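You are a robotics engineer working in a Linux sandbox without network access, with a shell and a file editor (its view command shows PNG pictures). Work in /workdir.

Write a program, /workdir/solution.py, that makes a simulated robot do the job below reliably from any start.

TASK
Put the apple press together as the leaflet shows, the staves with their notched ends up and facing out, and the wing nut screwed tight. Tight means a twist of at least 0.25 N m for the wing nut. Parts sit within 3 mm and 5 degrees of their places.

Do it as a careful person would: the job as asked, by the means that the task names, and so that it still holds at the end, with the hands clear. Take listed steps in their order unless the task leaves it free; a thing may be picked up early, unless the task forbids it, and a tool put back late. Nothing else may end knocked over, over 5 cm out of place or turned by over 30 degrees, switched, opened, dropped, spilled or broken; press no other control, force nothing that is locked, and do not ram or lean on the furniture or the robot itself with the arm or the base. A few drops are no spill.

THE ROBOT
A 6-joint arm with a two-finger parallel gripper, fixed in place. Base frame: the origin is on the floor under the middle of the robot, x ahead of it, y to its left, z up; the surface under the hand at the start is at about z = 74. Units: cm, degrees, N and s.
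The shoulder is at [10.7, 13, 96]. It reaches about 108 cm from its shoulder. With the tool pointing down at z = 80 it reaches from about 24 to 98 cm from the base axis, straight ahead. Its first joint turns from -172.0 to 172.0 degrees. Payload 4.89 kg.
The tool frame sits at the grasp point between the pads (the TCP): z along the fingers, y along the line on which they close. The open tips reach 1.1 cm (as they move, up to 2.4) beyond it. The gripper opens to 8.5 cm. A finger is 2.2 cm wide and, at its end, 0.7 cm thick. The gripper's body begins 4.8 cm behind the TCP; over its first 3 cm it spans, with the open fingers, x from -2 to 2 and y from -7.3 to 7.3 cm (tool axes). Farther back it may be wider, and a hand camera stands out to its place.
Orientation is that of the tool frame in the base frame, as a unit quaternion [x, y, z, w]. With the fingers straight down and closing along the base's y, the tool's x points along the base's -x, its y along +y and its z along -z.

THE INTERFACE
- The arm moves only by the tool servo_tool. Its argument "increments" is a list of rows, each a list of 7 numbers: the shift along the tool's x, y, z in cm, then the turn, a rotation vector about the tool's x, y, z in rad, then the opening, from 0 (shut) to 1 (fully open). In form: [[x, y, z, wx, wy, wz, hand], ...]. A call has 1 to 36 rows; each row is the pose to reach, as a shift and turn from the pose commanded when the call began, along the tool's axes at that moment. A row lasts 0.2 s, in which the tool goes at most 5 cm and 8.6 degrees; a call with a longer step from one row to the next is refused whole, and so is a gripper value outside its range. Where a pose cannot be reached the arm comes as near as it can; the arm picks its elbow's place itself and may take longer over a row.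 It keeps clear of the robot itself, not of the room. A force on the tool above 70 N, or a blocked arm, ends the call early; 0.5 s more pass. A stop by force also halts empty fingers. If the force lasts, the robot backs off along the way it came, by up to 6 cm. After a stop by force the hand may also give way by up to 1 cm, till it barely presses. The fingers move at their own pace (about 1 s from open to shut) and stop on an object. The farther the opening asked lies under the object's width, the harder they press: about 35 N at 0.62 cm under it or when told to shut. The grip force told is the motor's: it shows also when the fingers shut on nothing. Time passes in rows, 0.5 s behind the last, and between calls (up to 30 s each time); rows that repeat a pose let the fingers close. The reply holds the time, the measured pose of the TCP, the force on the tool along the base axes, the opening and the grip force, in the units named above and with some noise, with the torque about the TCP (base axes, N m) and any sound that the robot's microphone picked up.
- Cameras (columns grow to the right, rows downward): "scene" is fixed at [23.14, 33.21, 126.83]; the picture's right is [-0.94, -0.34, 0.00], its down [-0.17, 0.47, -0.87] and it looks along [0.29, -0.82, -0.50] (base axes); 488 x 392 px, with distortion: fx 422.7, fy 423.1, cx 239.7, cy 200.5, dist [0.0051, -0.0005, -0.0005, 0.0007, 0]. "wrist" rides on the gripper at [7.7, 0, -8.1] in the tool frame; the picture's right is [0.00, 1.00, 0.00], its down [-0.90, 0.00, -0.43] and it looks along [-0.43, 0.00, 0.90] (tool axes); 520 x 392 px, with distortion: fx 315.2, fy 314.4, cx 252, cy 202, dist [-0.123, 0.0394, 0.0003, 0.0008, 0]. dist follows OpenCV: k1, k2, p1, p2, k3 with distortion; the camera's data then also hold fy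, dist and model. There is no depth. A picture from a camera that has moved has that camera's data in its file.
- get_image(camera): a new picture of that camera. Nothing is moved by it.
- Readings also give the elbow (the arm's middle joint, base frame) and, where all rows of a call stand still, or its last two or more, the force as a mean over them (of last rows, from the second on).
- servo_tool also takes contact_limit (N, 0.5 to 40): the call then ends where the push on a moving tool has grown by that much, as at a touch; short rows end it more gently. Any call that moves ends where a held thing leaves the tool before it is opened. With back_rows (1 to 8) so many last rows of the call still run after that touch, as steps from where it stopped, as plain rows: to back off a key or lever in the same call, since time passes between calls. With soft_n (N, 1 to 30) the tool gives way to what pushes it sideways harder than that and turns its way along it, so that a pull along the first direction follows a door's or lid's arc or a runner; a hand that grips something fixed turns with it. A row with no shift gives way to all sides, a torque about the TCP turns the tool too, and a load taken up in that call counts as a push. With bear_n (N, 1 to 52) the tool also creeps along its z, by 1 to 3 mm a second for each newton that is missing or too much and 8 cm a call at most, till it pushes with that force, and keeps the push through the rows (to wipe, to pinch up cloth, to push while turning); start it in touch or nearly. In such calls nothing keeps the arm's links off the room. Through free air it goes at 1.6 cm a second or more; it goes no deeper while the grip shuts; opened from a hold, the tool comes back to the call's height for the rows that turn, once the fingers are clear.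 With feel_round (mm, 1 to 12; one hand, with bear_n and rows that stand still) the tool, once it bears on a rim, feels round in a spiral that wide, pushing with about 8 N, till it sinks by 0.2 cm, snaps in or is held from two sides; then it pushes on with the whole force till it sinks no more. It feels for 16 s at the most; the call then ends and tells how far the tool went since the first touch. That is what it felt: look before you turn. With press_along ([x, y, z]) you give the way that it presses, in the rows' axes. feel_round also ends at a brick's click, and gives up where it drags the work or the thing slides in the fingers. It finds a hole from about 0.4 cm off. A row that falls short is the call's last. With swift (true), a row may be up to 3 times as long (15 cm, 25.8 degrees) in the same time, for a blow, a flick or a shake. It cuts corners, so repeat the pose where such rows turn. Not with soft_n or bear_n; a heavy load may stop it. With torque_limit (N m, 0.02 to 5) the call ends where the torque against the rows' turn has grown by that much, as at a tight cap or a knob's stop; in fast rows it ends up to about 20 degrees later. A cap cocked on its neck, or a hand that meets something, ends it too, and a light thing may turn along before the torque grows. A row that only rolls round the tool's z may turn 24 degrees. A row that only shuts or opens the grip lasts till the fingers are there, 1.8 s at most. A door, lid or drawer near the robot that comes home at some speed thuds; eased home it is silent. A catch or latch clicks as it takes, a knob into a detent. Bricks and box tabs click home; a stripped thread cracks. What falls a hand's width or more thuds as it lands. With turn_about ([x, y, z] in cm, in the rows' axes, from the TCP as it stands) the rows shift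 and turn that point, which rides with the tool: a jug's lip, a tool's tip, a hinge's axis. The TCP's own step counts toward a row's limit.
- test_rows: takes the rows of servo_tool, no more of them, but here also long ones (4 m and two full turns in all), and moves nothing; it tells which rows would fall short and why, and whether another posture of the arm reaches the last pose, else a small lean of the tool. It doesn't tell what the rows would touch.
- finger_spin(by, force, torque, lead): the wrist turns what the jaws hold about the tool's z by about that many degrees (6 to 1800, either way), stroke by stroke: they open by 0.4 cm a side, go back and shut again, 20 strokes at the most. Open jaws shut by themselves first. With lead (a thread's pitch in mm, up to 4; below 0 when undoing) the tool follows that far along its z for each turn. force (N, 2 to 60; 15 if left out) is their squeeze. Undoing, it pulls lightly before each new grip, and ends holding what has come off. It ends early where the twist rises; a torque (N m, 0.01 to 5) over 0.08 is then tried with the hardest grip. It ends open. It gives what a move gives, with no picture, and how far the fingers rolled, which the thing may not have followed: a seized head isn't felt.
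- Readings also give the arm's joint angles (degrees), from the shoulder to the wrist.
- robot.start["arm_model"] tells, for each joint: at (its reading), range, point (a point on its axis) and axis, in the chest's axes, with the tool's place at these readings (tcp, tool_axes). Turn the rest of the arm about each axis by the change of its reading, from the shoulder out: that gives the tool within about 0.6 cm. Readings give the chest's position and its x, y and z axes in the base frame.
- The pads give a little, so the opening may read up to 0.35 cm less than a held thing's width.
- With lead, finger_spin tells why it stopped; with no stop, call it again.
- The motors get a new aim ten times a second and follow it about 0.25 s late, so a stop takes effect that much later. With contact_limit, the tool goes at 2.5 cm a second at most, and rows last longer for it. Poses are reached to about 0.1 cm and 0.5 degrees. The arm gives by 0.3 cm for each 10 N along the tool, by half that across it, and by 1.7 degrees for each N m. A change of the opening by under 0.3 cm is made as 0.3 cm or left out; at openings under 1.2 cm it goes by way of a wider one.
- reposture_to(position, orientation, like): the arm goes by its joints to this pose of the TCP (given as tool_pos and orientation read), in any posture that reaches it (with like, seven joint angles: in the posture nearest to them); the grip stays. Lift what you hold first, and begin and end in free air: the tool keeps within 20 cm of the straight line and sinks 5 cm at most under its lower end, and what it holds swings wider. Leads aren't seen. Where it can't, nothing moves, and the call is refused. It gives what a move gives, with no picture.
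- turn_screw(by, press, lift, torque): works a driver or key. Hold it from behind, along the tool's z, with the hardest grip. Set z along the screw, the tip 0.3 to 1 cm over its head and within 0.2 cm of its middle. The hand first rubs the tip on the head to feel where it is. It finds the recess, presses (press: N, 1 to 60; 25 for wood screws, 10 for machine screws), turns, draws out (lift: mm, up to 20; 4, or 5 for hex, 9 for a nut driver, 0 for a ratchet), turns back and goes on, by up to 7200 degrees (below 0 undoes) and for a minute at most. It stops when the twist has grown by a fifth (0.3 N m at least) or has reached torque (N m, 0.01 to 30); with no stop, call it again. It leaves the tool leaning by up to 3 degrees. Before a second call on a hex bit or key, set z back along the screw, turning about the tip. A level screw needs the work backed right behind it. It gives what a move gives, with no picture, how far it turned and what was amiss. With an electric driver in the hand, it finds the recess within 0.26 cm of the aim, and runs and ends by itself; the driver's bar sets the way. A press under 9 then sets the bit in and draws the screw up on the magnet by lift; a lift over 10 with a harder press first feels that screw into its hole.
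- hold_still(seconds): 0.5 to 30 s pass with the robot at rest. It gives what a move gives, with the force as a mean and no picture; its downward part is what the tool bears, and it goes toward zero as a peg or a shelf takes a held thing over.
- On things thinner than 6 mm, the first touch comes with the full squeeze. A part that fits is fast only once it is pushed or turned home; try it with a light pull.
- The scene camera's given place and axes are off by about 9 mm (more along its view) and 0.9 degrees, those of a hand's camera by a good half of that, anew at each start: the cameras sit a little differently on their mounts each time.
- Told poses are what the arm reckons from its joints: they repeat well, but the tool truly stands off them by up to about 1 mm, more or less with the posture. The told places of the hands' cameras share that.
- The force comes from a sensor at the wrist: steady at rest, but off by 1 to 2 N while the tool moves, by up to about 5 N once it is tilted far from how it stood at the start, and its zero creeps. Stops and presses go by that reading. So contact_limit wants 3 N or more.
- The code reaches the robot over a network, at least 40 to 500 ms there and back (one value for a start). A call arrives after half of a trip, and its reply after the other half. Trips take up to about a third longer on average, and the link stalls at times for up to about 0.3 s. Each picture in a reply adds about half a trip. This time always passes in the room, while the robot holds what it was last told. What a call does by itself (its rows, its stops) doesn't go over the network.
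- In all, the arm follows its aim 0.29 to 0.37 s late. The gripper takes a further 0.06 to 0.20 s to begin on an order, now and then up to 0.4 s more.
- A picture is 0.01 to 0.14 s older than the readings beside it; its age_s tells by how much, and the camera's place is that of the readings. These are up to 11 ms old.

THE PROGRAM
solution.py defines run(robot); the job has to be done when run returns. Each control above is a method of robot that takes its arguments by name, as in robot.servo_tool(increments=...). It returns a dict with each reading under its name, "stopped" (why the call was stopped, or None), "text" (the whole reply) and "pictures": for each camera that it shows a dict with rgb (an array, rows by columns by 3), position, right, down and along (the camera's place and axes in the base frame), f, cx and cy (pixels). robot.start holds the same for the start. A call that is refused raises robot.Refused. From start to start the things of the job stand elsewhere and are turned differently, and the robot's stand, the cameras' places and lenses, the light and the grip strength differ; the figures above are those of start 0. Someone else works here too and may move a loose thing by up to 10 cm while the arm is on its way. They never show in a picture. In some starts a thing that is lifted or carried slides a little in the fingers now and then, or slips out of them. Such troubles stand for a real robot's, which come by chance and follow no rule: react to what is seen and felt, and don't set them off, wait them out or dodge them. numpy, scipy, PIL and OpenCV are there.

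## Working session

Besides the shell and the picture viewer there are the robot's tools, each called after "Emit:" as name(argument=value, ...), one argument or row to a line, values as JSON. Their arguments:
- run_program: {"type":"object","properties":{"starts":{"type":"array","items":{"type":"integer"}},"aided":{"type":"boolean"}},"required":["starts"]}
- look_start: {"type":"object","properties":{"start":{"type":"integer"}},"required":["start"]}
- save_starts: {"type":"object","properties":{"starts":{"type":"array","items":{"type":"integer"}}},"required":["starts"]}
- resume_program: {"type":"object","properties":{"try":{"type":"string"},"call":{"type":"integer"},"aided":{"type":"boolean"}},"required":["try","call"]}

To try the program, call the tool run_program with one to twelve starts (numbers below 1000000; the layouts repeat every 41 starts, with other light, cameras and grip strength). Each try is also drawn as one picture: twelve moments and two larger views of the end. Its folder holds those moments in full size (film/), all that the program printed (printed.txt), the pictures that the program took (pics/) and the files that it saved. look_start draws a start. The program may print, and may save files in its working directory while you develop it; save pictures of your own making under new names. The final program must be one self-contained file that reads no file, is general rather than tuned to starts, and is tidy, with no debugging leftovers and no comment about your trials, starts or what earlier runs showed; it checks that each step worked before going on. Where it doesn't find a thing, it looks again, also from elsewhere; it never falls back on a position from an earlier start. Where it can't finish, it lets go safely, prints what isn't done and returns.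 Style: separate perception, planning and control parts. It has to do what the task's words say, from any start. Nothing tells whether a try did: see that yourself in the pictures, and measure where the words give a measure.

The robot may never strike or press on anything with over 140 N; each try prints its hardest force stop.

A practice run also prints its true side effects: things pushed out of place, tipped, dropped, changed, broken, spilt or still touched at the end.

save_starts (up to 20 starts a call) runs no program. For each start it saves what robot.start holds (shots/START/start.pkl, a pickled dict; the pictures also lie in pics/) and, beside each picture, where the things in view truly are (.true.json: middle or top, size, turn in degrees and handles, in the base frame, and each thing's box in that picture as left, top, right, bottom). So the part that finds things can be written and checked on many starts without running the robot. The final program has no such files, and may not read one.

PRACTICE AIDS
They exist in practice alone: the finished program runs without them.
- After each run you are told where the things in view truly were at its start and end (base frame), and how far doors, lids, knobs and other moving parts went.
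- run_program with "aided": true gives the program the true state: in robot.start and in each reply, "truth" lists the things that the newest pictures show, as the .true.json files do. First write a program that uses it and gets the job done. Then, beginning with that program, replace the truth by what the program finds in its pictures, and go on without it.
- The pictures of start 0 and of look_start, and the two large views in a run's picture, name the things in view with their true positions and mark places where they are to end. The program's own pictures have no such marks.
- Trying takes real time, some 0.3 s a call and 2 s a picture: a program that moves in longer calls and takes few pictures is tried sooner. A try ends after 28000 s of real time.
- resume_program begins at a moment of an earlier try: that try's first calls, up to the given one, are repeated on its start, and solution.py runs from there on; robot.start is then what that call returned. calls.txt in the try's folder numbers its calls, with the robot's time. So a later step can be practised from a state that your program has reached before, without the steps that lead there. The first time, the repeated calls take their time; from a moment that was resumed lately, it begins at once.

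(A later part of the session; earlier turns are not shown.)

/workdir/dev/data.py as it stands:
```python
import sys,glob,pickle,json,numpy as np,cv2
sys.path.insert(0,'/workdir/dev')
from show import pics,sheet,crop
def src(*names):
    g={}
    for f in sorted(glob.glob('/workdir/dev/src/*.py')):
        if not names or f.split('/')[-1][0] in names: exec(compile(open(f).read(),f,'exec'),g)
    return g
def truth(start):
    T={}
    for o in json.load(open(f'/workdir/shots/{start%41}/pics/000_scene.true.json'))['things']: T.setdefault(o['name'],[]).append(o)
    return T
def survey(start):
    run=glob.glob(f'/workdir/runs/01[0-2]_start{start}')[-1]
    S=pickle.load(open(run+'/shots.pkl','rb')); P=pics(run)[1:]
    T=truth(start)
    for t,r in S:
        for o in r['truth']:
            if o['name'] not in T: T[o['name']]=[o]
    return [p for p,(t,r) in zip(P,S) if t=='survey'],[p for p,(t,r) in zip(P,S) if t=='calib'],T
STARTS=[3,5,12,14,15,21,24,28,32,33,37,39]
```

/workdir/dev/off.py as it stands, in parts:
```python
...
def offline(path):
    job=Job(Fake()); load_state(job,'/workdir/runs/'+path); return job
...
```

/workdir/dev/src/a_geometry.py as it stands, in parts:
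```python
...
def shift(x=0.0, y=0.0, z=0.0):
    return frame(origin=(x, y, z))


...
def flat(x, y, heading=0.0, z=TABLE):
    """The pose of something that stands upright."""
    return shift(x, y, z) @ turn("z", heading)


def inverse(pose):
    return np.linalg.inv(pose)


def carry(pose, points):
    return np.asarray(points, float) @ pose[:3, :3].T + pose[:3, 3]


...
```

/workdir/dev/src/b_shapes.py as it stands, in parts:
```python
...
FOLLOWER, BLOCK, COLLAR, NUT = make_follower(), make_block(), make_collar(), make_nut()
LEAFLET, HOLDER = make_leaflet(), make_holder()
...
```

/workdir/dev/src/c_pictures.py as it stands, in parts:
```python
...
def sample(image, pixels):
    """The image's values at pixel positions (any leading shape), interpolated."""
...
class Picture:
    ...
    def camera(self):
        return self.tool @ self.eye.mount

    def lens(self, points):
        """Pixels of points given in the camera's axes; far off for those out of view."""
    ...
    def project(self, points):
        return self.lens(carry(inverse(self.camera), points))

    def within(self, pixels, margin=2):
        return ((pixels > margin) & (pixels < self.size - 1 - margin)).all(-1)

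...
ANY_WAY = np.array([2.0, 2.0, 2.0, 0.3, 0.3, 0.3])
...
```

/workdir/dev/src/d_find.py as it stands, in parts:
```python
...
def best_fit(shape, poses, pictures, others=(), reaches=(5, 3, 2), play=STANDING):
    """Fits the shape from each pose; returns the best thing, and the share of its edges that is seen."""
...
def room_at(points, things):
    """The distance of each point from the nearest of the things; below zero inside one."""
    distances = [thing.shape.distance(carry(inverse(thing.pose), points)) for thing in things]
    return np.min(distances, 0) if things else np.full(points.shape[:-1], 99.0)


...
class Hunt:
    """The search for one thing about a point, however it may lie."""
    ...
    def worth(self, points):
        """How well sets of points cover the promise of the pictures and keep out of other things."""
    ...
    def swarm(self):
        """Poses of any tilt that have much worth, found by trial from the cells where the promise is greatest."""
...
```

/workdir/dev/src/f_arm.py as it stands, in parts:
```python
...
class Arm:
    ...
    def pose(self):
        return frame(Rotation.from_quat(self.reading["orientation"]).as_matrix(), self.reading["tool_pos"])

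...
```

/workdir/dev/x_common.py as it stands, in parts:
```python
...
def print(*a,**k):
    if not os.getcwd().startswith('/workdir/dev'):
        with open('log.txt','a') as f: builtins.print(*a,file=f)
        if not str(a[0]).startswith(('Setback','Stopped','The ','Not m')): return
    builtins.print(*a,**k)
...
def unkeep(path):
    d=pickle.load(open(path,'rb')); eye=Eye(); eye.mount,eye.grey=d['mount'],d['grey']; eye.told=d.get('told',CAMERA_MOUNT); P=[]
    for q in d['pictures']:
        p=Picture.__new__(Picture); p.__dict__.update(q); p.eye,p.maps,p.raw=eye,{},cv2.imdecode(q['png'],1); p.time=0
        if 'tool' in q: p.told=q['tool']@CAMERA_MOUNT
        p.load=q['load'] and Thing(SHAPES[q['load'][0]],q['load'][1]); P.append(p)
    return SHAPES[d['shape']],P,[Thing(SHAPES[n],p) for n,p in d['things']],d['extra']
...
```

```bash
cd /workdir/dev; cat t43.py; cat off.py; cat x_common.py | head -150
```

```text
from off import *
job=offline('062_start22/state_484.pkl'); b=job.bench; b.loose=[]
R='/workdir/runs/062_start22/'
fs=sorted(glob.glob(R+'hunt_*.pkl'),key=lambda f:int(f.split('_')[-1][:-4]))
shape,P,things,pt=unkeep([f for f in fs if f.endswith('_37.pkl')][0])
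t=Hunt(shape,P,things,pt,b.clutter).result(b.places(NUT)); print(t.middle,t.note)
pickle.dump(t.pose,open('/tmp/nutpose.pkl','wb'))
for n in ('22','23','29','37','38','54'):
    shape,P,things,pt=unkeep([f for f in fs if f.endswith('_%s.pkl'%n)][0])
    h=Hunt(shape,P,things,pt,b.clutter)
    s,share=best_fit(NUT,[t.pose],P,things,(6,4,3,2),ANY_WAY)
    pts=carry(s.pose,.9*h.skin+.1*NUT.middle)
    vals=np.array([sample(v,p.project(pts))*p.within(p.project(pts)) for p,v in h.maps.items()])
    print(n,s.middle,'share %.2f worth %.2f'%(share,h.worth(pts)),'promise',vals.mean(1),vals.mean().round(2),'room',room_at(pts,things).min().round(2), 'swarm',[round(float(np.linalg.norm(carry(q,NUT.middle)-s.middle)),1) for q in h.swarm()])
part=Thing(NUT,t.pose); b.loose=[part]
pl=job.planner(NUT); c=pl.costs(part.pose,part,True,2.5,pl.every); print(np.sort(c.min(1))[:6]); print(job.choose([part],True))
print(next(pushes(part,b.obstacles(part),b.table),None))
from data import *
g=src(); exec(open("/workdir/dev/x_common.py").read(),g); globals().update(g)
class Fake:
    start={'orientation':[0,1,0,0],'tool_pos':[58,-5,106],'opening':8.5}
def offline(path):
    job=Job(Fake()); load_state(job,'/workdir/runs/'+path); return job
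def choose(job,shape,f):
    c=job.choose([p for p in job.bench.loose if p.shape is shape],f)
    if not c: raise Setback('none')
    return c
import pickle,time
np.set_printoptions(precision=2,suppress=True,linewidth=170)
import builtins,glob,os
def print(*a,**k):
    if not os.getcwd().startswith('/workdir/dev'):
        with open('log.txt','a') as f: builtins.print(*a,file=f)
        if not str(a[0]).startswith(('Setback','Stopped','The ','Not m')): return
    builtins.print(*a,**k)
log=print
def overlay(name,pic,things,held=(),others=(),k=2):
    E=[Edges(pic,t,2,others,False) for t in things]+[Edges(pic,t,2,others,True) for t in held]
    im=cv2.resize(pic.raw[:,:,::-1].copy(),None,fx=k,fy=k,interpolation=cv2.INTER_CUBIC)
    for e in E:
        if not len(e.points): continue
        for p,r,w in zip(pic.lens(carry(e.view(),e.points)),np.abs(e.misfit()),e.weight):
            cv2.circle(im,tuple(np.round(((p+.5)*k-.5)*8).astype(int).tolist()),8,(0,255,0) if r<1 and w>.5 else (255,0,255),-1,cv2.LINE_AA,3)
    cv2.imwrite(name+'.jpg',im)
def off(a,b):
    d=inverse(a)@b; t=to_twist(d); return np.r_[b[:3,3]-a[:3,3],np.degrees(a[:3,:3]@t[3:])]
def loc(a,b):
    t=to_twist(inverse(a)@b); return np.r_[t[:3],np.degrees(t[3:])]
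def say(arm,tag):
    r=arm.reading; print('  ',tag,'t',r['t'],'STOP' if 'as much as was asked' in (r['stopped'] or '') else r['stopped'] or '',r['contact_force'],r['opening'],r.get('sound',''))
SHAPES={s.name:s for s in (BASE,STAVE,STRAINER,HOOP,FOLLOWER,BLOCK,COLLAR,NUT,LEAFLET,HOLDER)}
class Counted:
    def __init__(s,robot): s.r,s.n,s.start,s.Refused=robot,0,robot.start,robot.Refused
    def __getattr__(s,k):
        def f(**a):
            s.n+=1
            if k=='servo_tool' and FUSE[0] is not None:
                rows=a['increments']
                if 'contact_limit' in a or rows[0][6]>0: FUSE[0]=None
                elif len(rows)<=FUSE[0]: FUSE[0]-=len(rows)
                else:
                    n=FUSE[0]; FUSE[0]=None; s.n+=1
                    rows=[list(r) for r in rows[:n+3]]; rows+=[list(rows[-1])]*(n+3-len(rows))
                    for r in rows[n:]: r[6]=min(1,(FUSE[1]+2.0)/8.5)
                    s.r.servo_tool(increments=rows)
                    r=dict(s.r.servo_tool(increments=[[0]*7]*3)); r['stopped']='SABOTAGE'; print('SABOTAGE',FUSE[2],np.array(r['tool_pos'])); return r
            r=getattr(s.r,k)(**a)
            if k=='get_image' and 'truth' in r: TRUTH.append(r['truth']); del TRUTH[:-4]
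            return r
        return f
FUSE=[None,0,'']; TRUTH=[]
def true_near(thing):
    T=[t for L in TRUTH for t in L if thing.shape.name in str(t.get('name',''))and 'holder' not in t['name']]
    c=[np.array(t.get('centre',t.get('middle'))) for t in T]
    return 'off %.2f'%min([np.linalg.norm(x-thing.middle) for x in c]+[99])
def save_state(job):
    b,a=job.bench,job.arm
    pack=lambda L:[(t.shape.name,t.pose) for t in L]
    pickle.dump(dict(base=b.base.pose,mounted=pack(b.mounted),loose=pack(b.loose),scenery=pack(b.scenery),told=a.eye.told,mount=a.eye.mount,grey=a.eye.grey,aim=a.aim,jaws=a.jaws,n=a.robot.n,
        table=b.table.corners,clutter=b.clutter[0].shape.__dict__),open('state_%d.pkl'%a.robot.n,'wb'))
    print('STATE',a.robot.n,'t',a.reading['t'])
    if 'swing' in RATE and len(b.mounted)==13:
        rng=np.random.default_rng(int(a.reading['t']*10)); true=b.places
        by={s:rng.choice([-1,1])*rng.uniform(*RATE['swing']) for s in(HOOP,BLOCK)}; print('SABOTAGE swing',list(by.values()))
        b.places=lambda s:[true(s)[0]@turn('z',by[s])] if s in by else true(s)
        job.square_up(); b.places=true; print('SABOTAGE done')
        for p in b.mounted:
            if p.shape in by: p.pose=true(p.shape)[0]
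def load_state(job,path):
    d=pickle.load(open(path,'rb')); b,a=job.bench,job.arm
    un=lambda L:[Thing(SHAPES[n],p) for n,p in L]
    b.base=Thing(BASE,d['base']); b.mounted,b.loose,b.scenery=un(d['mounted']),un(d['loose']),un(d['scenery']); b.table=Solid(d['table'])
    a.eye.mount,a.eye.grey,a.aim,a.jaws=d['mount'],d['grey'],d['aim'],d['jaws']
    a.eye.told=d.get('told',CAMERA_MOUNT)
    if hasattr(a.robot,'n'): a.robot.n=d['n']
    c=Clutter.__new__(Clutter); c.__dict__.update(d['clutter']); b.clutter=[Thing(c,np.eye(4))]
RESUME=None
def resume(job):
    a=job.arm
    if RESUME or a.reading['t']>30:
        path=RESUME or min(sorted(glob.glob('/workdir/runs/0[3-9]*/state_*.pkl')),key=lambda f:sum(gap(pickle.load(open(f,'rb'))['aim'],a.pose)*np.array([1,.1])).round(2))
        print('resumed',path); load_state(job,path); job.robot.start=dict(job.robot.start,pictures={'scene':dict(position=[0,0,100],along=[1,0,-1])})
        if gap(a.aim,a.pose)[0]>.5: a.aim,a.samples,a.jaws=a.pose,0,0.0
        if 'lay' in RATE:
            shape=STEPS[len(job.bench.mounted)]; part=[p for p in job.bench.loose if p.shape is shape][0]; pl=job.planner(shape); roll=levelling(part)
            taking=pl.costs(part.pose@roll,part,True,2.5,pl.every); others=job.bench.obstacles(part)
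            spots=list(itertools.islice(spots_for(shape,others,job.bench.table,part.middle,job.bench.base.middle),2))
            poses,there,_=pl.stops(spots,[turn(*RATE['lay'])],part,pl.every,np.zeros(len(pl.every)))
            job.take(part,turned(pl.cheapest(taking,poses,there,0,False),roll)); job.put_down(job.move)
KEPT=[0]
def keep(tag,shape,pictures,things,extra):
    KEPT[0]+=1
    P=[dict({k:v for k,v in p.__dict__.items() if k not in('maps','eye','load','raw')},png=cv2.imencode('.png',p.raw)[1],load=p.load and (p.load.shape.name,p.load.pose)) for p in pictures]
    if P: pickle.dump(dict(shape=shape.name,pictures=P,told=pictures[0].eye.told,mount=pictures[0].eye.mount,grey=pictures[0].eye.grey,things=[(t.shape.name,t.pose) for t in things],extra=extra),open('%s_%04d_%d.pkl'%(tag,Picture.time,KEPT[0]),'wb'))
def unkeep(path):
    d=pickle.load(open(path,'rb')); eye=Eye(); eye.mount,eye.grey=d['mount'],d['grey']; eye.told=d.get('told',CAMERA_MOUNT); P=[]
    for q in d['pictures']:
        p=Picture.__new__(Picture); p.__dict__.update(q); p.eye,p.maps,p.raw=eye,{},cv2.imdecode(q['png'],1); p.time=0
        if 'tool' in q: p.told=q['tool']@CAMERA_MOUNT
        p.load=q['load'] and Thing(SHAPES[q['load'][0]],q['load'][1]); P.append(p)
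    return SHAPES[d['shape']],P,[Thing(SHAPES[n],p) for n,p in d['things']],d['extra']
RATE={}
DROPS={}
def sabotage(job,when):
    a=job.arm; k=len(job.bench.mounted)
    if when!='lift' or not RATE or DROPS.get(k,0)>=RATE.get('most',1): return
    rng=np.random.default_rng([int(abs(a.robot.start['tool_pos'][0])*1000),int(a.reading['t']*10)])
    if rng.random()<RATE.get(a.load.shape.name,RATE['*']): FUSE[:]=int(rng.integers(*RATE['rows'])),a.load.width,a.load.shape.name; DROPS[k]=DROPS.get(k,0)+1
RATE={'*':0.3,'wing nut':0.6,'collar':0.7,'block':0.6,'hoop':0.6,'follower':0.6,'strainer':0.6,'rows':(2,17),'most':1}
```

```bash
cd /workdir/dev; cat > t45.py <<'E'
from off import *
import sys
R='/workdir/runs/%s/'%sys.argv[1]
fs=sorted(glob.glob(R+'hunt_*.pkl'),key=lambda f:int(f.split('_')[-1][:-4]))
pt=np.array([float(x) for x in sys.argv[2].split(',')]); t0=float(sys.argv[3])
tiles=[]
for f in fs:
    if int(f.split('_')[-2])<t0: continue
    shape,P,things,p=unkeep(f)
    for pic in P:
        px=pic.project(pt[None])[0]
        if pic.within(px[None],-30)[0]:
            d=np.linalg.norm(pic.camera()[:3,3]-pt) if hasattr(pic,'camera') else 0
            q=pic.lens(carry(inverse(pic.pose),pt[None]))[0] if hasattr(pic,'pose') else px
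            im=cv2.getRectSubPix(pic.raw[:,:,::-1].copy(),(130,130),(float(q[0]),float(q[1])))
            im=cv2.resize(im,None,fx=2,fy=2,interpolation=cv2.INTER_CUBIC)
            cv2.putText(im,f.split('/')[-1][5:-4],(3,14),0,.45,(0,0,255),1)
            tiles.append(im)
    if len(tiles)>=15: break
tiles=tiles[:15]; tiles+=[np.zeros_like(tiles[0])]*(15-len(tiles))
cv2.imwrite('/workdir/v/%s.png'%sys.argv[4],np.vstack([np.hstack(tiles[i:i+5]) for i in (0,5,10)]))
E
sed -n 1,140p src/c_pictures.py
```

```text
# =============================================================================
# Perception: pictures, colours and the fitting of shapes to edges
# =============================================================================

# Hue is (G - B) / (R - B) and saturation (R - B) / R, with the table taken as grey.
# Each colour: the ranges of hue and of saturation that belong to it.
COLOURS = {
    "red": ((-0.15, 0.18), (0.30, 1.10)),
    "walnut": ((0.325, 0.44), (0.30, 0.64)),
    "oak": ((0.385, 0.535), (0.45, 0.90)),
    "beech": ((0.44, 0.60), (0.36, 0.68)),
    "pine": ((0.555, 0.70), (0.24, 0.52)),
    "brass": ((0.53, 1.10), (0.20, 1.10)),
    "floor": ((0.20, 0.335), (0.40, 0.80)),
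}


def step(values, edge, width):
    return np.clip((values - edge) / width + 0.5, 0, 1)


def sample(image, pixels):
    """The image's values at pixel positions (any leading shape), interpolated."""
    where = np.ascontiguousarray(pixels.reshape(-1, 2), np.float32)
    padded = np.zeros((-(-len(where) // 1024) * 1024 or 1024, 2), np.float32)
    padded[:len(where)] = where
    values = cv2.remap(image, padded.reshape(-1, 1024, 2), None, cv2.INTER_LINEAR, borderMode=cv2.BORDER_REPLICATE)
    return values.reshape(-1, *image.shape[2:])[:len(where)].reshape(*pixels.shape[:-1], *image.shape[2:])


def dark_spots(image):
    """Where the image has small round dark spots."""
    logarithm, found = np.log(image + 0.1), 0
    for size in (0.8, 2.0, 3.5):
        smooth = cv2.GaussianBlur(logarithm, (0, 0), size)
        xx, yy, xy = (cv2.Sobel(smooth, -1, a, b) / 4 for a, b in ((2, 0), (0, 2), (1, 1)))
        found = np.maximum(found, (size ** 2 + 1) * ((xx + yy) / 2 - 1.5 * np.hypot((xx - yy) / 2, xy)))
    return step(found, 0.04, 0.04)


class Eye:
    """What is known of the hand's camera: where it is told to sit, where it does, and what it takes for grey."""

    def __init__(self):
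        self.told, self.mount, self.grey = CAMERA_MOUNT, CAMERA_MOUNT, None

    def learn_told(self, pictures):
        """Takes the mount that the robot reckons with from the places told with some pictures."""
        offsets = [to_twist(inverse(picture.reading @ CAMERA_MOUNT) @ picture.told) for picture in pictures]
        self.told = self.mount = CAMERA_MOUNT @ from_twist(np.mean(offsets, 0))

    def balance(self, pictures):
        pixels = np.concatenate([picture.raw[:240:3, ::3].reshape(-1, 3) for picture in pictures]).astype(float) + 1
        pixels = pixels[(pixels.min(1) > 0.72 * pixels.max(1)) & (pixels.max(1) > 70) & (pixels.max(1) < 245)]
        tint = np.log(pixels / pixels[:, 1:2])
        middle = np.median(tint, 0)
        for reach in (0.06, 0.04, 0.03, 0.03):
            middle = np.median(tint[np.abs(tint - middle).max(1) < reach], 0)
        self.grey = np.exp(middle)


class Picture:
    """A picture of the hand's camera, with the reading of the tool's pose when it was taken and what it held."""

    def __init__(self, data, eye, reading, opening, load=None):
        self.eye, self.reading, self.opening, self.load = eye, reading, opening, load
        axes = np.array([data["right"], data["down"], data["along"]], float).T
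        self.raw, self.told = np.asarray(data["rgb"]), frame(Rotation.from_matrix(axes).as_matrix(), data["position"])
        self.focal = np.array([data["f"], data.get("fy", data["f"])], float)
        self.centre = np.array([data["cx"], data["cy"]], float)
        self.distortion = np.array(data.get("dist", np.zeros(5)), float)
        self.size = np.array(self.raw.shape[1::-1])

    @property
    def tool(self):
        """The tool's pose by the camera's told place, which is given more exactly than the reading."""
        return self.told @ inverse(self.eye.told)

    @property
    def camera(self):
        return self.tool @ self.eye.mount

    def lens(self, points):
        """Pixels of points given in the camera's axes; far off for those out of view."""
        depth = np.maximum(points[..., 2], 1e-3)
        x, y = np.clip(points[..., 0] / depth, -1.6, 1.6), np.clip(points[..., 1] / depth, -1.6, 1.6)
        k1, k2, p1, p2, k3 = self.distortion
        r = x * x + y * y
        bulge = 1 + r * (k1 + r * (k2 + r * k3))
        u = x * bulge + 2 * p1 * x * y + p2 * (r + 2 * x * x)
        v = y * bulge + p1 * (r + 2 * y * y) + 2 * p2 * x * y
        return np.stack([u, v], -1) * self.focal + self.centre

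    def project(self, points):
        return self.lens(carry(inverse(self.camera), points))

    def within(self, pixels, margin=2):
        return ((pixels > margin) & (pixels < self.size - 1 - margin)).all(-1)

    def shows(self, pixels):
        """Whether pixels lie in the picture, clear of the fingers and their load."""
        return self.within(pixels) & (sample(self.map("hand"), pixels) < 0.5)

    def paint(self, shape, pose, mask=None):
        """The mask of a shape whose pose is given in the base frame."""
        mask = np.zeros(self.size[::-1], np.float32) if mask is None else mask
        view = inverse(self.camera) @ pose
        for solid in shape.solids:
            points = carry(view, np.r_[solid.corners, spread(solid.starts, solid.ends, 1.5)[0]])
            points = points[points[:, 2] > 1]
            if len(points) > 2:
                hull = cv2.convexHull(np.round(self.lens(points) * 8).astype(np.int32))
                cv2.fillConvexPoly(mask, hull, 1.0, shift=3)
        return mask

    @functools.lru_cache(64)
    def map(self, name):
        return self.make_map(name).astype(np.float32)

    def make_map(self, name):
        """The picture in balanced colours ("rgb"), or for each pixel how well it fits the name, from 0 to 1."""
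        if name in ("fingers", "hand"):
            mask = self.paint(make_hand(round(min(self.opening, WIDEST), 1)), self.tool)
            if name == "hand" and self.load:
                self.paint(self.load.shape, self.tool @ self.load.pose, mask)
            return cv2.dilate(mask, np.ones((9, 9), np.uint8))
        if name == "rgb":
            rgb = self.raw / self.eye.grey
            level = rgb[:250:2, ::2].reshape(-1, 3)
            level = level[(np.ptp(level, axis=1) < 0.07 * level[:, 1]) & (level[:, 1] > 55), 1]
            return rgb / (np.median(level) if len(level) > 500 else 125.0)
        red, green, blue = cv2.split(cv2.GaussianBlur(self.map("rgb"), (0, 0), 0.7))
        saturation = (red - blue) / (red + 0.02)
        grey = 1 - step(np.abs(saturation), 0.2, 0.1)
        if name == "iron":
            ground = cv2.blur(cv2.morphologyEx(green, cv2.MORPH_CLOSE, np.ones((35, 35), np.uint8)), (15, 15))
            return grey * (1 - step(green / ground.clip(0.6, 1.1), 0.70, 0.2))
        if name == "steel":
            return grey * cv2.dilate(dark_spots(green), np.ones((5, 5), np.uint8))
        if name == "table":
```

```bash
cd /workdir/dev; sed -i 's/^            d=np.linalg.*$//; s/^            q=pic.lens.*$/            q=px/' t45.py; grep -n "SABOTAGE\|Setback" ../runs/066_start{36,12,34}/log.txt | cut -c1-170 | tail -70; python3 t45.py 066_start2 71.6,15,77.8 1410 f2
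```

```text
../runs/066_start36/log.txt:7:SABOTAGE strainer [ 31.77 -79.23 105.23]
../runs/066_start36/log.txt:8:Setback: the strainer slipped out of the fingers
../runs/066_start36/log.txt:9:   at [ 31.77 -79.23 105.23] t 91.7 SABOTAGE [-0.8, 2.0, -0.3] 0.0 
../runs/066_start36/log.txt:31:SABOTAGE stave [ 60.72 -61.3   96.45]
../runs/066_start36/log.txt:32:Setback: the stave slipped out of the fingers
../runs/066_start36/log.txt:33:   at [ 60.72 -61.3   96.45] t 184.9 SABOTAGE [-0.3, 2.3, -0.2] 0.0 
../runs/066_start36/log.txt:102:SABOTAGE stave [ 62.53 -48.62  93.49]
../runs/066_start36/log.txt:103:Setback: the stave slipped out of the fingers
../runs/066_start36/log.txt:104:   at [ 62.53 -48.62  93.49] t 388.5 SABOTAGE [-0.1, -0.4, 0.8] 0.0 
../runs/066_start36/log.txt:144:SABOTAGE stave [ 26.98 -57.12  93.01]
../runs/066_start36/log.txt:145:Setback: the stave slipped out of the fingers
../runs/066_start36/log.txt:146:   at [ 26.98 -57.12  93.01] t 532.0 SABOTAGE [-0.7, -1.1, 1.3] 0.0 
../runs/066_start36/log.txt:176:SABOTAGE stave [ 50.43 -58.49 112.33]
../runs/066_start36/log.txt:177:Setback: the stave slipped out of the fingers
../runs/066_start36/log.txt:178:   at [ 50.43 -58.49 112.33] t 650.0 SABOTAGE [0.1, 1.4, -0.7] 0.0 
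../runs/066_start36/log.txt:195:Setback: the stave is nowhere to be seen
../runs/066_start36/log.txt:215:Setback: the stave is nowhere to be seen
../runs/066_start36/log.txt:235:Setback: the stave is nowhere to be seen
../runs/066_start12/log.txt:7:SABOTAGE strainer [ 71.89 -38.1  103.27]
../runs/066_start12/log.txt:8:Setback: the strainer slipped out of the fingers
../runs/066_start12/log.txt:9:   at [ 71.89 -38.1  103.27] t 91.2 SABOTAGE [-0.3, -0.3, -1.2] 0.0 
../runs/066_start12/log.txt:41:Setback: the strainer is nowhere to be seen
../runs/066_start12/log.txt:52:Setback: the strainer is not where it was
../runs/066_start12/log.txt:77:Setback: the strainer is nowhere to be seen
../runs/066_start12/log.txt:88:Setback: the strainer is not where it was
../runs/066_start12/log.txt:114:Setback: the strainer is nowhere to be seen
../runs/066_start34/log.txt:34:SABOTAGE stave [ 47.11 -16.49  92.94]
../runs/066_start34/log.txt:35:Setback: the stave slipped out of the fingers
../runs/066_start34/log.txt:36:   at [ 47.11 -16.49  92.94] t 172.7 SABOTAGE [-0.2, 0.3, 0.8] 0.0 
../runs/066_start34/log.txt:108:SABOTAGE stave [61.83 -1.43 93.02]
../runs/066_start34/log.txt:109:Setback: the stave slipped out of the fingers
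../runs/066_start34/log.txt:110:   at [61.83 -1.43 93.02] t 371.5 SABOTAGE [-0.4, 0.6, 1.1] 0.0 
../runs/066_start34/log.txt:136:SABOTAGE stave [ 65.29 -34.52 101.01]
../runs/066_start34/log.txt:137:Setback: the stave slipped out of the fingers
../runs/066_start34/log.txt:138:   at [ 65.29 -34.52 101.01] t 487.2 SABOTAGE [0.1, -0.8, 0.7] 0.0 
../runs/066_start34/log.txt:230:Setback: the stave is nowhere to be seen
../runs/066_start34/log.txt:266:Setback: the stave is nowhere to be seen
../runs/066_start34/log.txt:352:Setback: the stave is nowhere to be seen
```

View /workdir/v/f2.png

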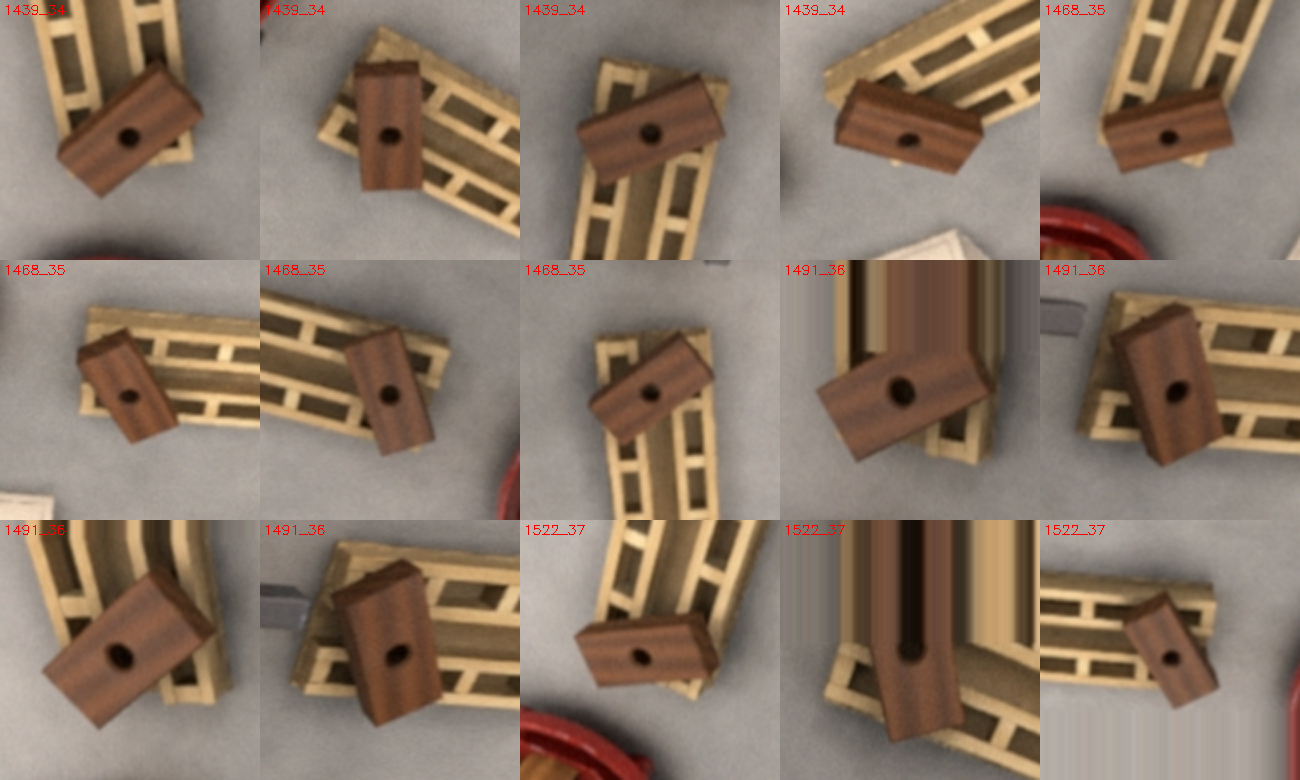

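```bash
cd /workdir/dev; sed -n 140,290p src/c_pictures.py; cat > t46.py <<'E'
from off import *
job=offline('066_start2/state_764.pkl'); b=job.bench
R='/workdir/runs/066_start2/'
shape,P,things,pt=unkeep(R+'hunt_1439_34.pkl')
print([(t.shape.name,t.middle) for t in things if t.shape is HOLDER])
h=Hunt(shape,P,things,pt,b.clutter)
poses=[flat(71.6,15,a,0)@shift(z=77.8)@shift(*-BLOCK.middle) for a in range(0,180,10)]
s,share=best_fit(BLOCK,poses,P,things,(6,4,3,2),ANY_WAY); print(s.middle,share,s.pose[2,:3])
pts=carry(s.pose,.9*h.skin+.1*BLOCK.middle)
vals=np.array([sample(v,p.project(pts))*p.within(p.project(pts)) for p,v in h.maps.items()])
print('worth',h.worth(pts),vals.mean(1),room_at(pts,things).min())
print([(carry(q,BLOCK.middle),q[2,:3]) for q in h.swarm()])
rows=[np.hstack([p.raw[:,:,::-1],cv2.cvtColor(np.uint8((h.maps[p].clip(-1,1)+1)*127),cv2.COLOR_GRAY2BGR)]) for p in P]
cv2.imwrite('/workdir/v/f2b.png',np.vstack([np.hstack(rows[:2]),np.hstack(rows[2:4])])[::1,::1])
E
python3 t46.py
```

```text
        if name == "table":
            return (1 - step(np.abs(saturation), 0.06, 0.03)) * step(green, 0.55, 0.1)
        if name == "paper":
            return step(saturation, 0.055, 0.03) * (1 - step(saturation, 0.2, 0.04)) * step(green, 1.05, 0.15)
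        if name == "empty":
            return np.maximum(self.map("table"), cv2.erode(self.map("floor"), np.ones((3, 3), np.uint8)))
        (hue_low, hue_high), (low, high) = COLOURS[name]
        hue = (green - blue) / np.maximum(red - blue, 0.02)
        glare = step(self.raw[..., :2].min(2), 238.0, 12) * (name == "brass")
        return np.maximum(glare, step(hue, hue_low, 0.04) * (1 - step(hue, hue_high, 0.04))
                          * step(saturation, low, 0.08) * (1 - step(saturation, high, 0.08)) * step(red, 0.13, 0.06))


LONG_EDGE = 8  # the errors along one straight edge go together, so it is worth only so many points


class Edges:
    """The edges of a thing in one picture: where its shape puts them, and where they are seen."""

    def __init__(self, picture, thing, reach, others=(), held=False):
        self.picture, self.thing, self.held = picture, thing, held
        view = self.view()
        eye = inverse(view)[:3, 3]
        spacing = 3.0 * np.linalg.norm(eye - thing.shape.middle) / picture.focal[0]
        points, tangent, outward, kind = thing.shape.edges(eye, spacing)
        pixels = picture.lens(carry(view, points))
        along = picture.lens(carry(view, points + 0.01 * unit(tangent))) - pixels
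        keep = picture.within(pixels, 4) & (np.linalg.norm(along, axis=1) > 1e-3)
        along = along / np.maximum(np.linalg.norm(along, axis=1, keepdims=True), 1e-9)
        normal = along[:, ::-1] * [1, -1]
        out = picture.lens(carry(view, points + 0.01 * unit(outward))) - pixels
        normal *= np.where((normal * out).sum(1) < 0, -1, 1)[:, None]
        if not held:
            keep &= picture.shows(pixels)
        elif thing.shape is not PAD_MARKS:
            keep &= (sample(picture.map("fingers"), pixels) < 0.5) | (kind == CREASE)
        world = picture.camera @ view
        for other in others:
            if other is not thing and keep.any():
                relative = inverse(other.pose) @ world
                keep[keep] = ~other.shape.hides(carry(relative, eye), carry(relative, points[keep]), 0.05)
        self.points, self.normal, self.kind = points[keep], normal[keep], kind[keep, None]
        self.worth = np.minimum(1, LONG_EDGE * spacing / np.linalg.norm(tangent[keep], axis=1))
        self.seen, self.weight = self.search(pixels[keep], along[keep], reach)

    def view(self):
        """The thing's pose in the camera's axes; a held thing's pose is in the tool's frame."""
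        camera = self.picture.eye.mount if self.held else self.picture.camera
        return inverse(camera) @ self.thing.pose

    def search(self, pixels, along, reach):
        """Looks across each expected edge for a change of colour of the right kind."""
        if not len(pixels):
            return pixels, np.zeros(0)
        offsets = np.arange(-reach - 2, reach + 2.01, 0.5)
        lines = pixels[:, None] + offsets[:, None] * self.normal[:, None]
        picture, colour = self.picture, self.thing.shape.colour
        rgb = sum(sample(picture.map("rgb"), lines + side * along[:, None]) for side in (-0.7, 0.7)) / 2
        slope = (rgb[:, 2:] - rgb[:, :-2])[:, 3:-3]
        strength = np.linalg.norm(slope, axis=2)
        score = np.where(self.kind == CREASE, strength, np.maximum(-slope @ [0.7, 0.5, 0.3], 0))
        if (self.kind == OUTLINE).any():
            belongs = sample(picture.map(colour), lines)
            leaves = np.clip(belongs[:, :-8] - belongs[:, 8:], 0, 1)
            outline = strength * leaves
            if colour == "iron":
                outline = np.maximum(outline, slope.mean(2))
            if colour == "brass" and self.held:
                outline = strength
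            score = np.where(self.kind == OUTLINE, outline, score)
        strength = np.where(self.kind == SHADE, score, strength)
        peak = np.zeros(score.shape, bool)
        peak[:, 1:-1] = (strength[:, 1:-1] >= strength[:, :-2]) & (strength[:, 1:-1] > strength[:, 2:])
        offsets = offsets[4:-4]
        rank = np.sqrt(score) * peak * np.exp(-0.5 * (offsets / (0.8 * reach)) ** 2)
        best = np.clip(rank.argmax(1), 1, len(offsets) - 2)
        rows = np.arange(len(best))
        before, at, after = (strength[rows, best + k] for k in (-1, 0, 1))
        finer = np.clip(0.5 * (before - after) / np.minimum(before - 2 * at + after, -1e-6), -0.5, 0.5)
        weight = step(score[rows, best] * peak[rows, best], 0.06, 0.06)
        return pixels + (offsets[best] + 0.5 * finer)[:, None] * self.normal, weight

    def misfit(self):
        return ((self.picture.lens(carry(self.view(), self.points)) - self.seen) * self.normal).sum(1)

    def slopes(self):
        """How the misfit changes with a twist of the thing and with one of the camera."""
        view = self.view()
        inside = carry(view, self.points)
        at = self.picture.lens(inside)
        slope = np.stack([((self.picture.lens(inside + 1e-3 * axis) - at) * self.normal).sum(1) / 1e-3
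                          for axis in np.eye(3)], 1)
        local = slope @ view[:3, :3]
        return np.c_[local, np.cross(self.points, local)], -np.c_[slope, np.cross(inside, slope)]

    def agreement(self, tolerance=1.0):
        """The number of edge points that are seen where the shape puts them, and of all.

        Of a held thing the long edges count for less, for they look the same when it slides.
        """
        worth = self.worth if self.held else np.ones(len(self.points))
        return ((np.abs(self.misfit()) < tolerance) * self.weight) @ worth, worth.sum()


# How far a pose may be off in a fit: along three axes, and about them in radians.
STANDING = np.array([3.0, 3.0, 0.003, 0.0005, 0.0005, 0.5])
UNMOVED = np.array([0.15, 0.15, 0.003, 0.0005, 0.0005, 0.02])
ON_SPINDLE = np.array([0.1, 0.1, 0.003, 0.0005, 0.0005, 0.2])
ANY_WAY = np.array([2.0, 2.0, 2.0, 0.3, 0.3, 0.3])
MOUNT_PLAY = np.array([0.5, 0.5, 0.5, 0.012, 0.012, 0.012])
EDGE_NOISE = 1.0


def fit(thing, pictures, play=STANDING, reaches=(8, 4, 2.5, 2), others=(), held=False, pivot=None, calibrate=False):
    """Moves the thing until its edges lie on those in the pictures.

    play is how far it may be off along and about the axes that its pose is given in (turning
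    about pivot); with calibrate the camera's mount is found as well.  Returns the share of its
    edges that is then seen in place.
    """
    eye, prior = pictures[0].eye, thing.pose.copy()
    axes = np.kron(np.eye(4), prior[:3, :3])
    axes[6:, 6:] = np.eye(6)
    axes[:3, 3:6] = prior[:3, :3] @ np.cross(thing.shape.middle if pivot is None else pivot, np.eye(3))
    firmness = axes.T @ np.diag(1 / np.r_[play, MOUNT_PLAY if calibrate else np.full(6, 1e-6)] ** 2) @ axes
    for reach in reaches:
        found = [Edges(picture, thing, reach, others, held) for picture in pictures]
        found = [edges for edges in found if len(edges.points)]
        marks = [Edges(picture, Thing(PAD_MARKS, np.eye(4)), reach, held=True) for picture in pictures[:3 * calibrate]]
        for scale in (0.5 * reach, 0.35 * reach, 0.25 * reach):
            off = np.r_[to_twist(inverse(prior) @ thing.pose), to_twist(inverse(eye.told) @ eye.mount) * calibrate]
            normal, right = firmness, firmness @ off
            for edges in found + marks:
                misfit, slopes = edges.misfit(), np.hstack(edges.slopes())
                slopes[:, :6] *= edges.thing is thing
                weight = edges.weight * edges.worth / (1 + (misfit / scale) ** 2) ** 2 / EDGE_NOISE ** 2
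                normal = normal + slopes.T @ (slopes * weight[:, None])
                right = right + slopes.T @ (misfit * weight)
            change = -np.linalg.solve(normal, right)
            thing.pose = thing.pose @ from_twist(change[:6])
            if calibrate:
                eye.mount = eye.mount @ from_twist(change[6:])
    good, total = np.sum([edges.agreement() for edges in found] + [(0, 0)], axis=0)
    return good / max(total, 25)

[('stave holder', array([66.43, 19.64, 75.25]))]
[71.6  14.9  77.65] 0.8604079860078109 [-0.02  0.01  1.  ]
worth 0.8498854532837867 [0.89 0.86 0.76 0.89] 0.0018157194243428876
[(array([71.69, 15.08, 77.94]), array([-0.38,  0.82,  0.43])), (array([71.81, 15.01, 77.66]), array([-0.44, -0.71, -0.55])), (array([71.61, 15.2 , 77.23]), array([ 0.28, -0.94, -0.18])), (array([71.59, 14.56, 77.49]), array([ 0.38, -0.91, -0.18])), (array([71.66, 15.17, 77.53]), array([ 0.41,  0.88, -0.23]))]
```

View /workdir/v/f2b.png

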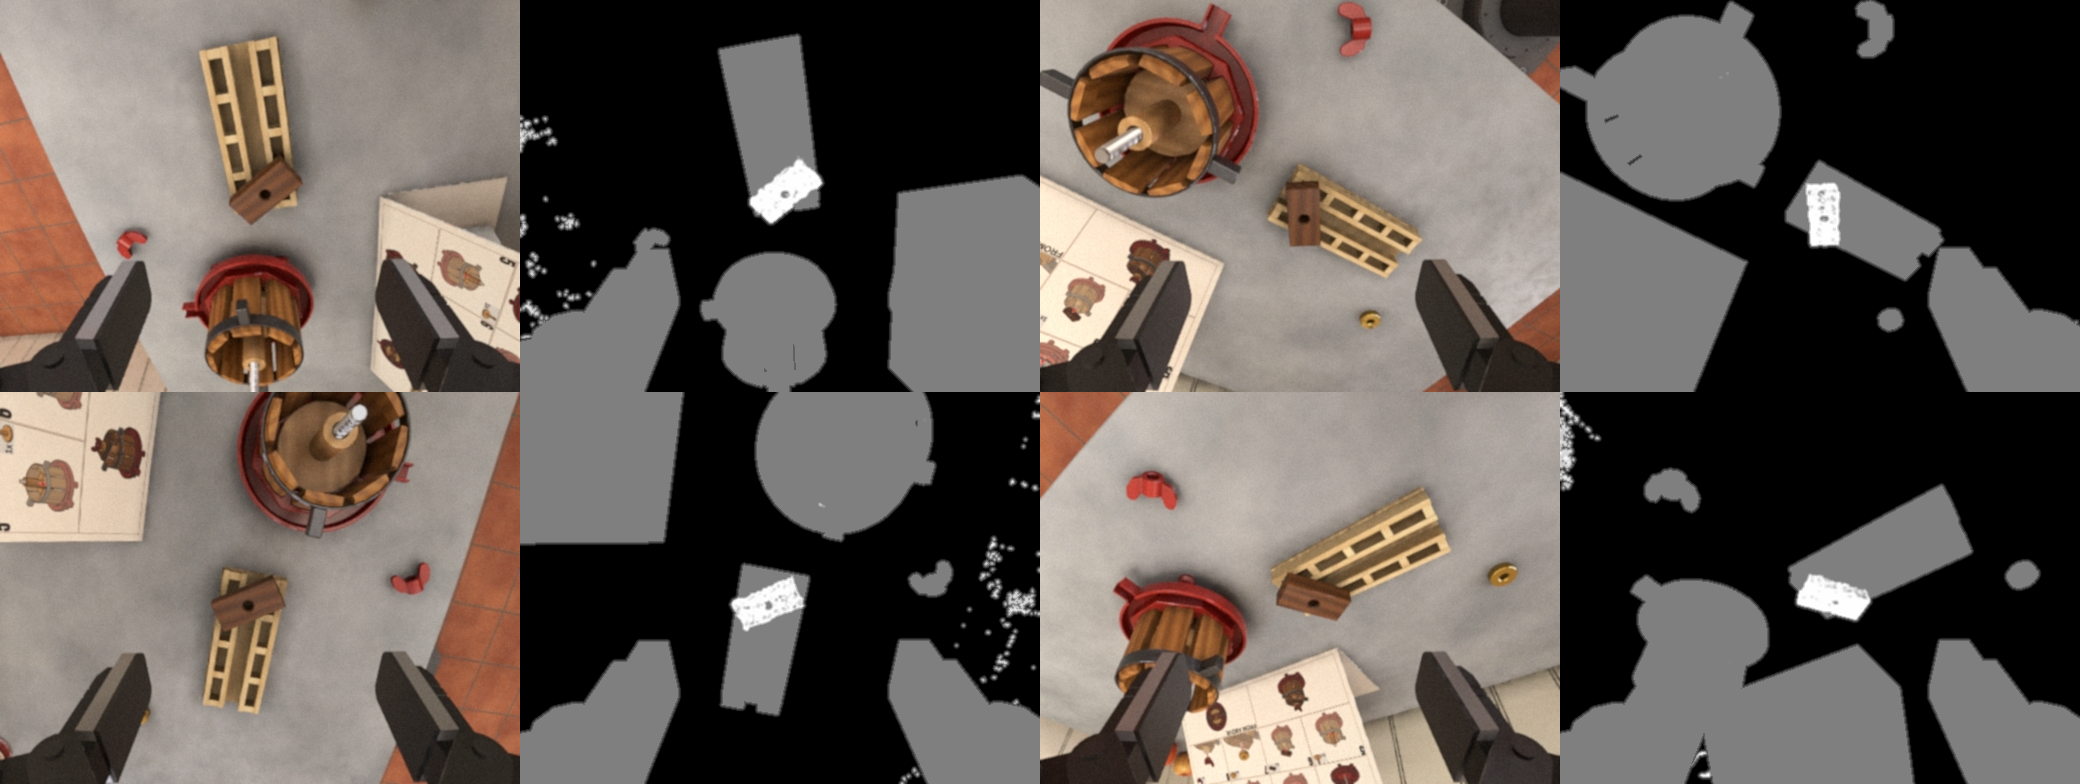

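```bash
cd /workdir/dev; python3 t45.py 066_start36 43.6,-51.7,74.7 650 f36; python3 t45.py 066_start12 68.4,-47.7,75.2 90 f12; python3 t45.py 066_start34 65.0,-33.4,84 487 f34; python3 - <<'E'
import cv2,numpy as np
cv2.imwrite('/workdir/v/f3.png',np.vstack([cv2.imread('/workdir/v/%s.png'%n)[:520] for n in('f36','f12','f34')]))
E
sed -n 7,60p ../runs/066_start12/log.txt | grep -v support | cut -c1-160; sed -n 136,240p ../runs/066_start34/log.txt | grep -v support | cut -c1-160
```

```text
SABOTAGE strainer [ 71.89 -38.1  103.27]
Setback: the strainer slipped out of the fingers
   at [ 71.89 -38.1  103.27] t 91.2 SABOTAGE [-0.3, -0.3, -1.2] 0.0 
  hunt strainer 0.54 [101.49 -15.34  85.45] down [ 0.21  0.92 -0.33] free 0.44 0.56 0.44
Setback: the strainer is nowhere to be seen
   at [ 86.69 -56.69 102.29] t 382.8  [-0.3, 0.7, 1.2] 8.48 
  base again [ 79.93 -17.43] -109.2273292038542
  hunt strainer 0.62 [ 67.89 -50.33  75.15] down [0. 0. 1.]  0.45 0.44 -0.12
  found strainer off 99.00
strainer [ 67.89 -50.33  75.15] cost 16.6 False lean 0
  confirm 0.09 [-0.05  0.01 -0.   -0.    0.   21.77]
Setback: the strainer is not where it was
   at [ 67.87 -50.29  85.93] t 424.6  [0.0, 0.5, 0.7] 3.33 
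SABOTAGE stave [ 65.29 -34.52 101.01]
Setback: the stave slipped out of the fingers
   at [ 65.29 -34.52 101.01] t 487.2 SABOTAGE [0.1, -0.8, 0.7] 0.0 
  base again [ 61.46 -29.99] 179.96055015986295
  hunt stave 0.86 [ 65.06 -33.34  82.62] down [0.64 0.38 0.67] free 0.76 0.42 -0.18
  hunt stave 0.84 [ 65.04 -33.34  82.68] down [0.64 0.37 0.67] free 0.73 0.45 -0.11
  found stave off 99.00
NOTE cut off stave
stave [ 60.28 -10.47  76.72] cost 6.2 False lean 9
  confirm 1.00 [ 0.01 -0.    0.03  0.03  0.2  -0.02]
  confirm 1.00 [ 0.01 -0.    0.   -0.03  0.01 -0.04]
   shut t 571.2  [0.1, -1.2, 0.8] 3.8 
  held 0.89 0.50 0.79 [ 0.  0.  0.  0. -0.  0.]
   down [ 0.    0.02  0.14 -0.02  0.02 -0.1 ] t 583.3 STOP [1.1, -3.3, 1.1] 3.8 
NOTE cut off stave
stave [82.   3.  79.5] cost 1.7 True lean 24
  confirm 0.97 [ 0.02 -0.11 -0.   -0.   -0.   -0.19]
  confirm 0.95 [ 0.03 -0.   -0.   -0.   -0.   -0.05]
   shut t 602.9  [-0.3, -0.8, 1.1] 1.0 
  held 0.64 0.39 0.53 [ 0. -0.  0. -0.  0.  0.]
  base [-0.07  0.01  0.4 ]
  base [ 0.03 -0.05 -0.25]
   down [ 0.04  0.03  0.86 -0.02 -0.26  0.14] t 618.9  [-0.8, -0.9, 0.4] 1.0 
   down [ 0.04  0.03  0.03 -0.02 -0.26  0.14] t 621.0 STOP [-0.8, -0.1, 1.3] 1.0 
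   seat 0 short 0.03 err [-0.03  0.04]
STATE 353 t 623.9
NOTE cut off stave
NOTE nudge stave [ 65.04 -33.34  82.68] [-4.24  4.24  0.  ] [-0.13  0.22 -0.97]
   pushed [ 1.39 -1.33  0.03 -0.2  -0.17  0.14] t 653.8 STOP [0.5, -1.0, 3.1] 0.0 
  base again [ 61.47 -29.99] 179.9614173262917
  hunt stave 0.86 [ 65.06 -33.34  82.62] down [0.64 0.37 0.67] free 0.76 0.40 -0.17
  hunt stave 0.83 [ 65.06 -33.32  82.67] down [0.64 0.36 0.67] free 0.72 0.44 -0.13
  found stave off 99.00
NOTE cut off stave
NOTE nudge stave [ 65.06 -33.32  82.67] [-1.55  5.8   0.  ] [-0.25  0.43 -0.87]
   pushed [ 0.74 -2.54  0.04  0.09 -0.32 -0.09] t 754.5 STOP [0.3, -0.5, 1.6] 0.0 
  base again [ 61.47 -29.99] 179.99795285586757
  hunt stave 0.83 [ 65.07 -33.32  82.63] down [0.64 0.37 0.67] free 0.73 0.40 -0.17
  hunt stave 0.81 [ 65.07 -33.31  82.67] down [0.64 0.37 0.67] free 0.70 0.44 -0.13
  found stave off 99.00
NOTE cut off stave
NOTE nudge stave [ 65.07 -33.31  82.67] [-1.55  5.8   0.  ] [-0.25  0.43 -0.87]
   pushed [ 0.72 -2.55  0.06  0.06 -0.21 -0.06] t 850.9 STOP [1.5, -0.9, 2.5] 0.0 
  base again [ 61.47 -29.99] 179.99294449511987
  hunt stave 0.84 [ 65.08 -33.3   82.63] down [0.64 0.37 0.67] free 0.74 0.40 -0.15
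  hunt stave 0.84 [ 65.09 -33.31  82.67] down [0.65 0.36 0.67] free 0.73 0.44 -0.11
  found stave off 99.00
NOTE nudge stave [ 65.09 -33.31  82.67] [-1.55  5.8   0.  ] [-0.25  0.43 -0.87]
   pushed [ 0.73 -2.65 -0.05  0.03 -0.11 -0.03] t 948.1 STOP [1.3, -0.1, 2.3] 0.0 
  base again [ 61.47 -29.99] -179.96794368131555
  hunt stave 0.82 [ 65.09 -33.3   82.64] down [0.64 0.37 0.67] free 0.72 0.40 -0.15
  hunt stave 0.83 [ 65.08 -33.3   82.7 ] down [0.64 0.36 0.68] free 0.72 0.44 -0.10
  found stave off 99.00
NOTE nudge stave [ 65.08 -33.3   82.7 ] [-4.24  4.24  0.  ] [-0.13  0.22 -0.97]
   pushed [ 1.42 -1.41 -0.03 -0.    0.    0.18] t 1047.7 STOP [0.2, -0.6, 2.6] 0.0 
  base again [ 61.47 -29.99] -179.9946995977683
  hunt stave 0.82 [ 65.08 -33.31  82.62] down [0.64 0.38 0.67] free 0.72 0.40 -0.18
  hunt stave 0.82 [ 65.07 -33.3   82.68] down [0.65 0.36 0.67] free 0.71 0.43 -0.09
  found stave off 99.00
NOTE nudge stave [ 65.07 -33.3   82.68] [-1.55  5.8   0.  ] [-0.25  0.43 -0.87]
   pushed [ 0.73 -2.61  0.01  0.02 -0.06  0.21] t 1152.5 STOP [1.1, -0.2, 2.3] 0.0 
  base again [ 61.45 -29.99] 179.98873549808778
Setback: the stave is nowhere to be seen
   at [ 45.4  -21.17 100.32] t 1175.3  [0.6, -0.8, 1.1] 8.52 
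  base again [ 61.46 -29.99] -179.93022820886486
  hunt stave 0.83 [ 65.09 -33.29  82.62] down [0.64 0.36 0.68] free 0.73 0.39 -0.19
  hunt stave 0.83 [ 65.09 -33.28  82.66] down [0.64 0.35 0.68] free 0.72 0.43 -0.14
  found stave off 99.00
NOTE nudge stave [ 65.09 -33.28  82.66] [-4.24  4.24  0.  ] [-0.13  0.22 -0.97]
```

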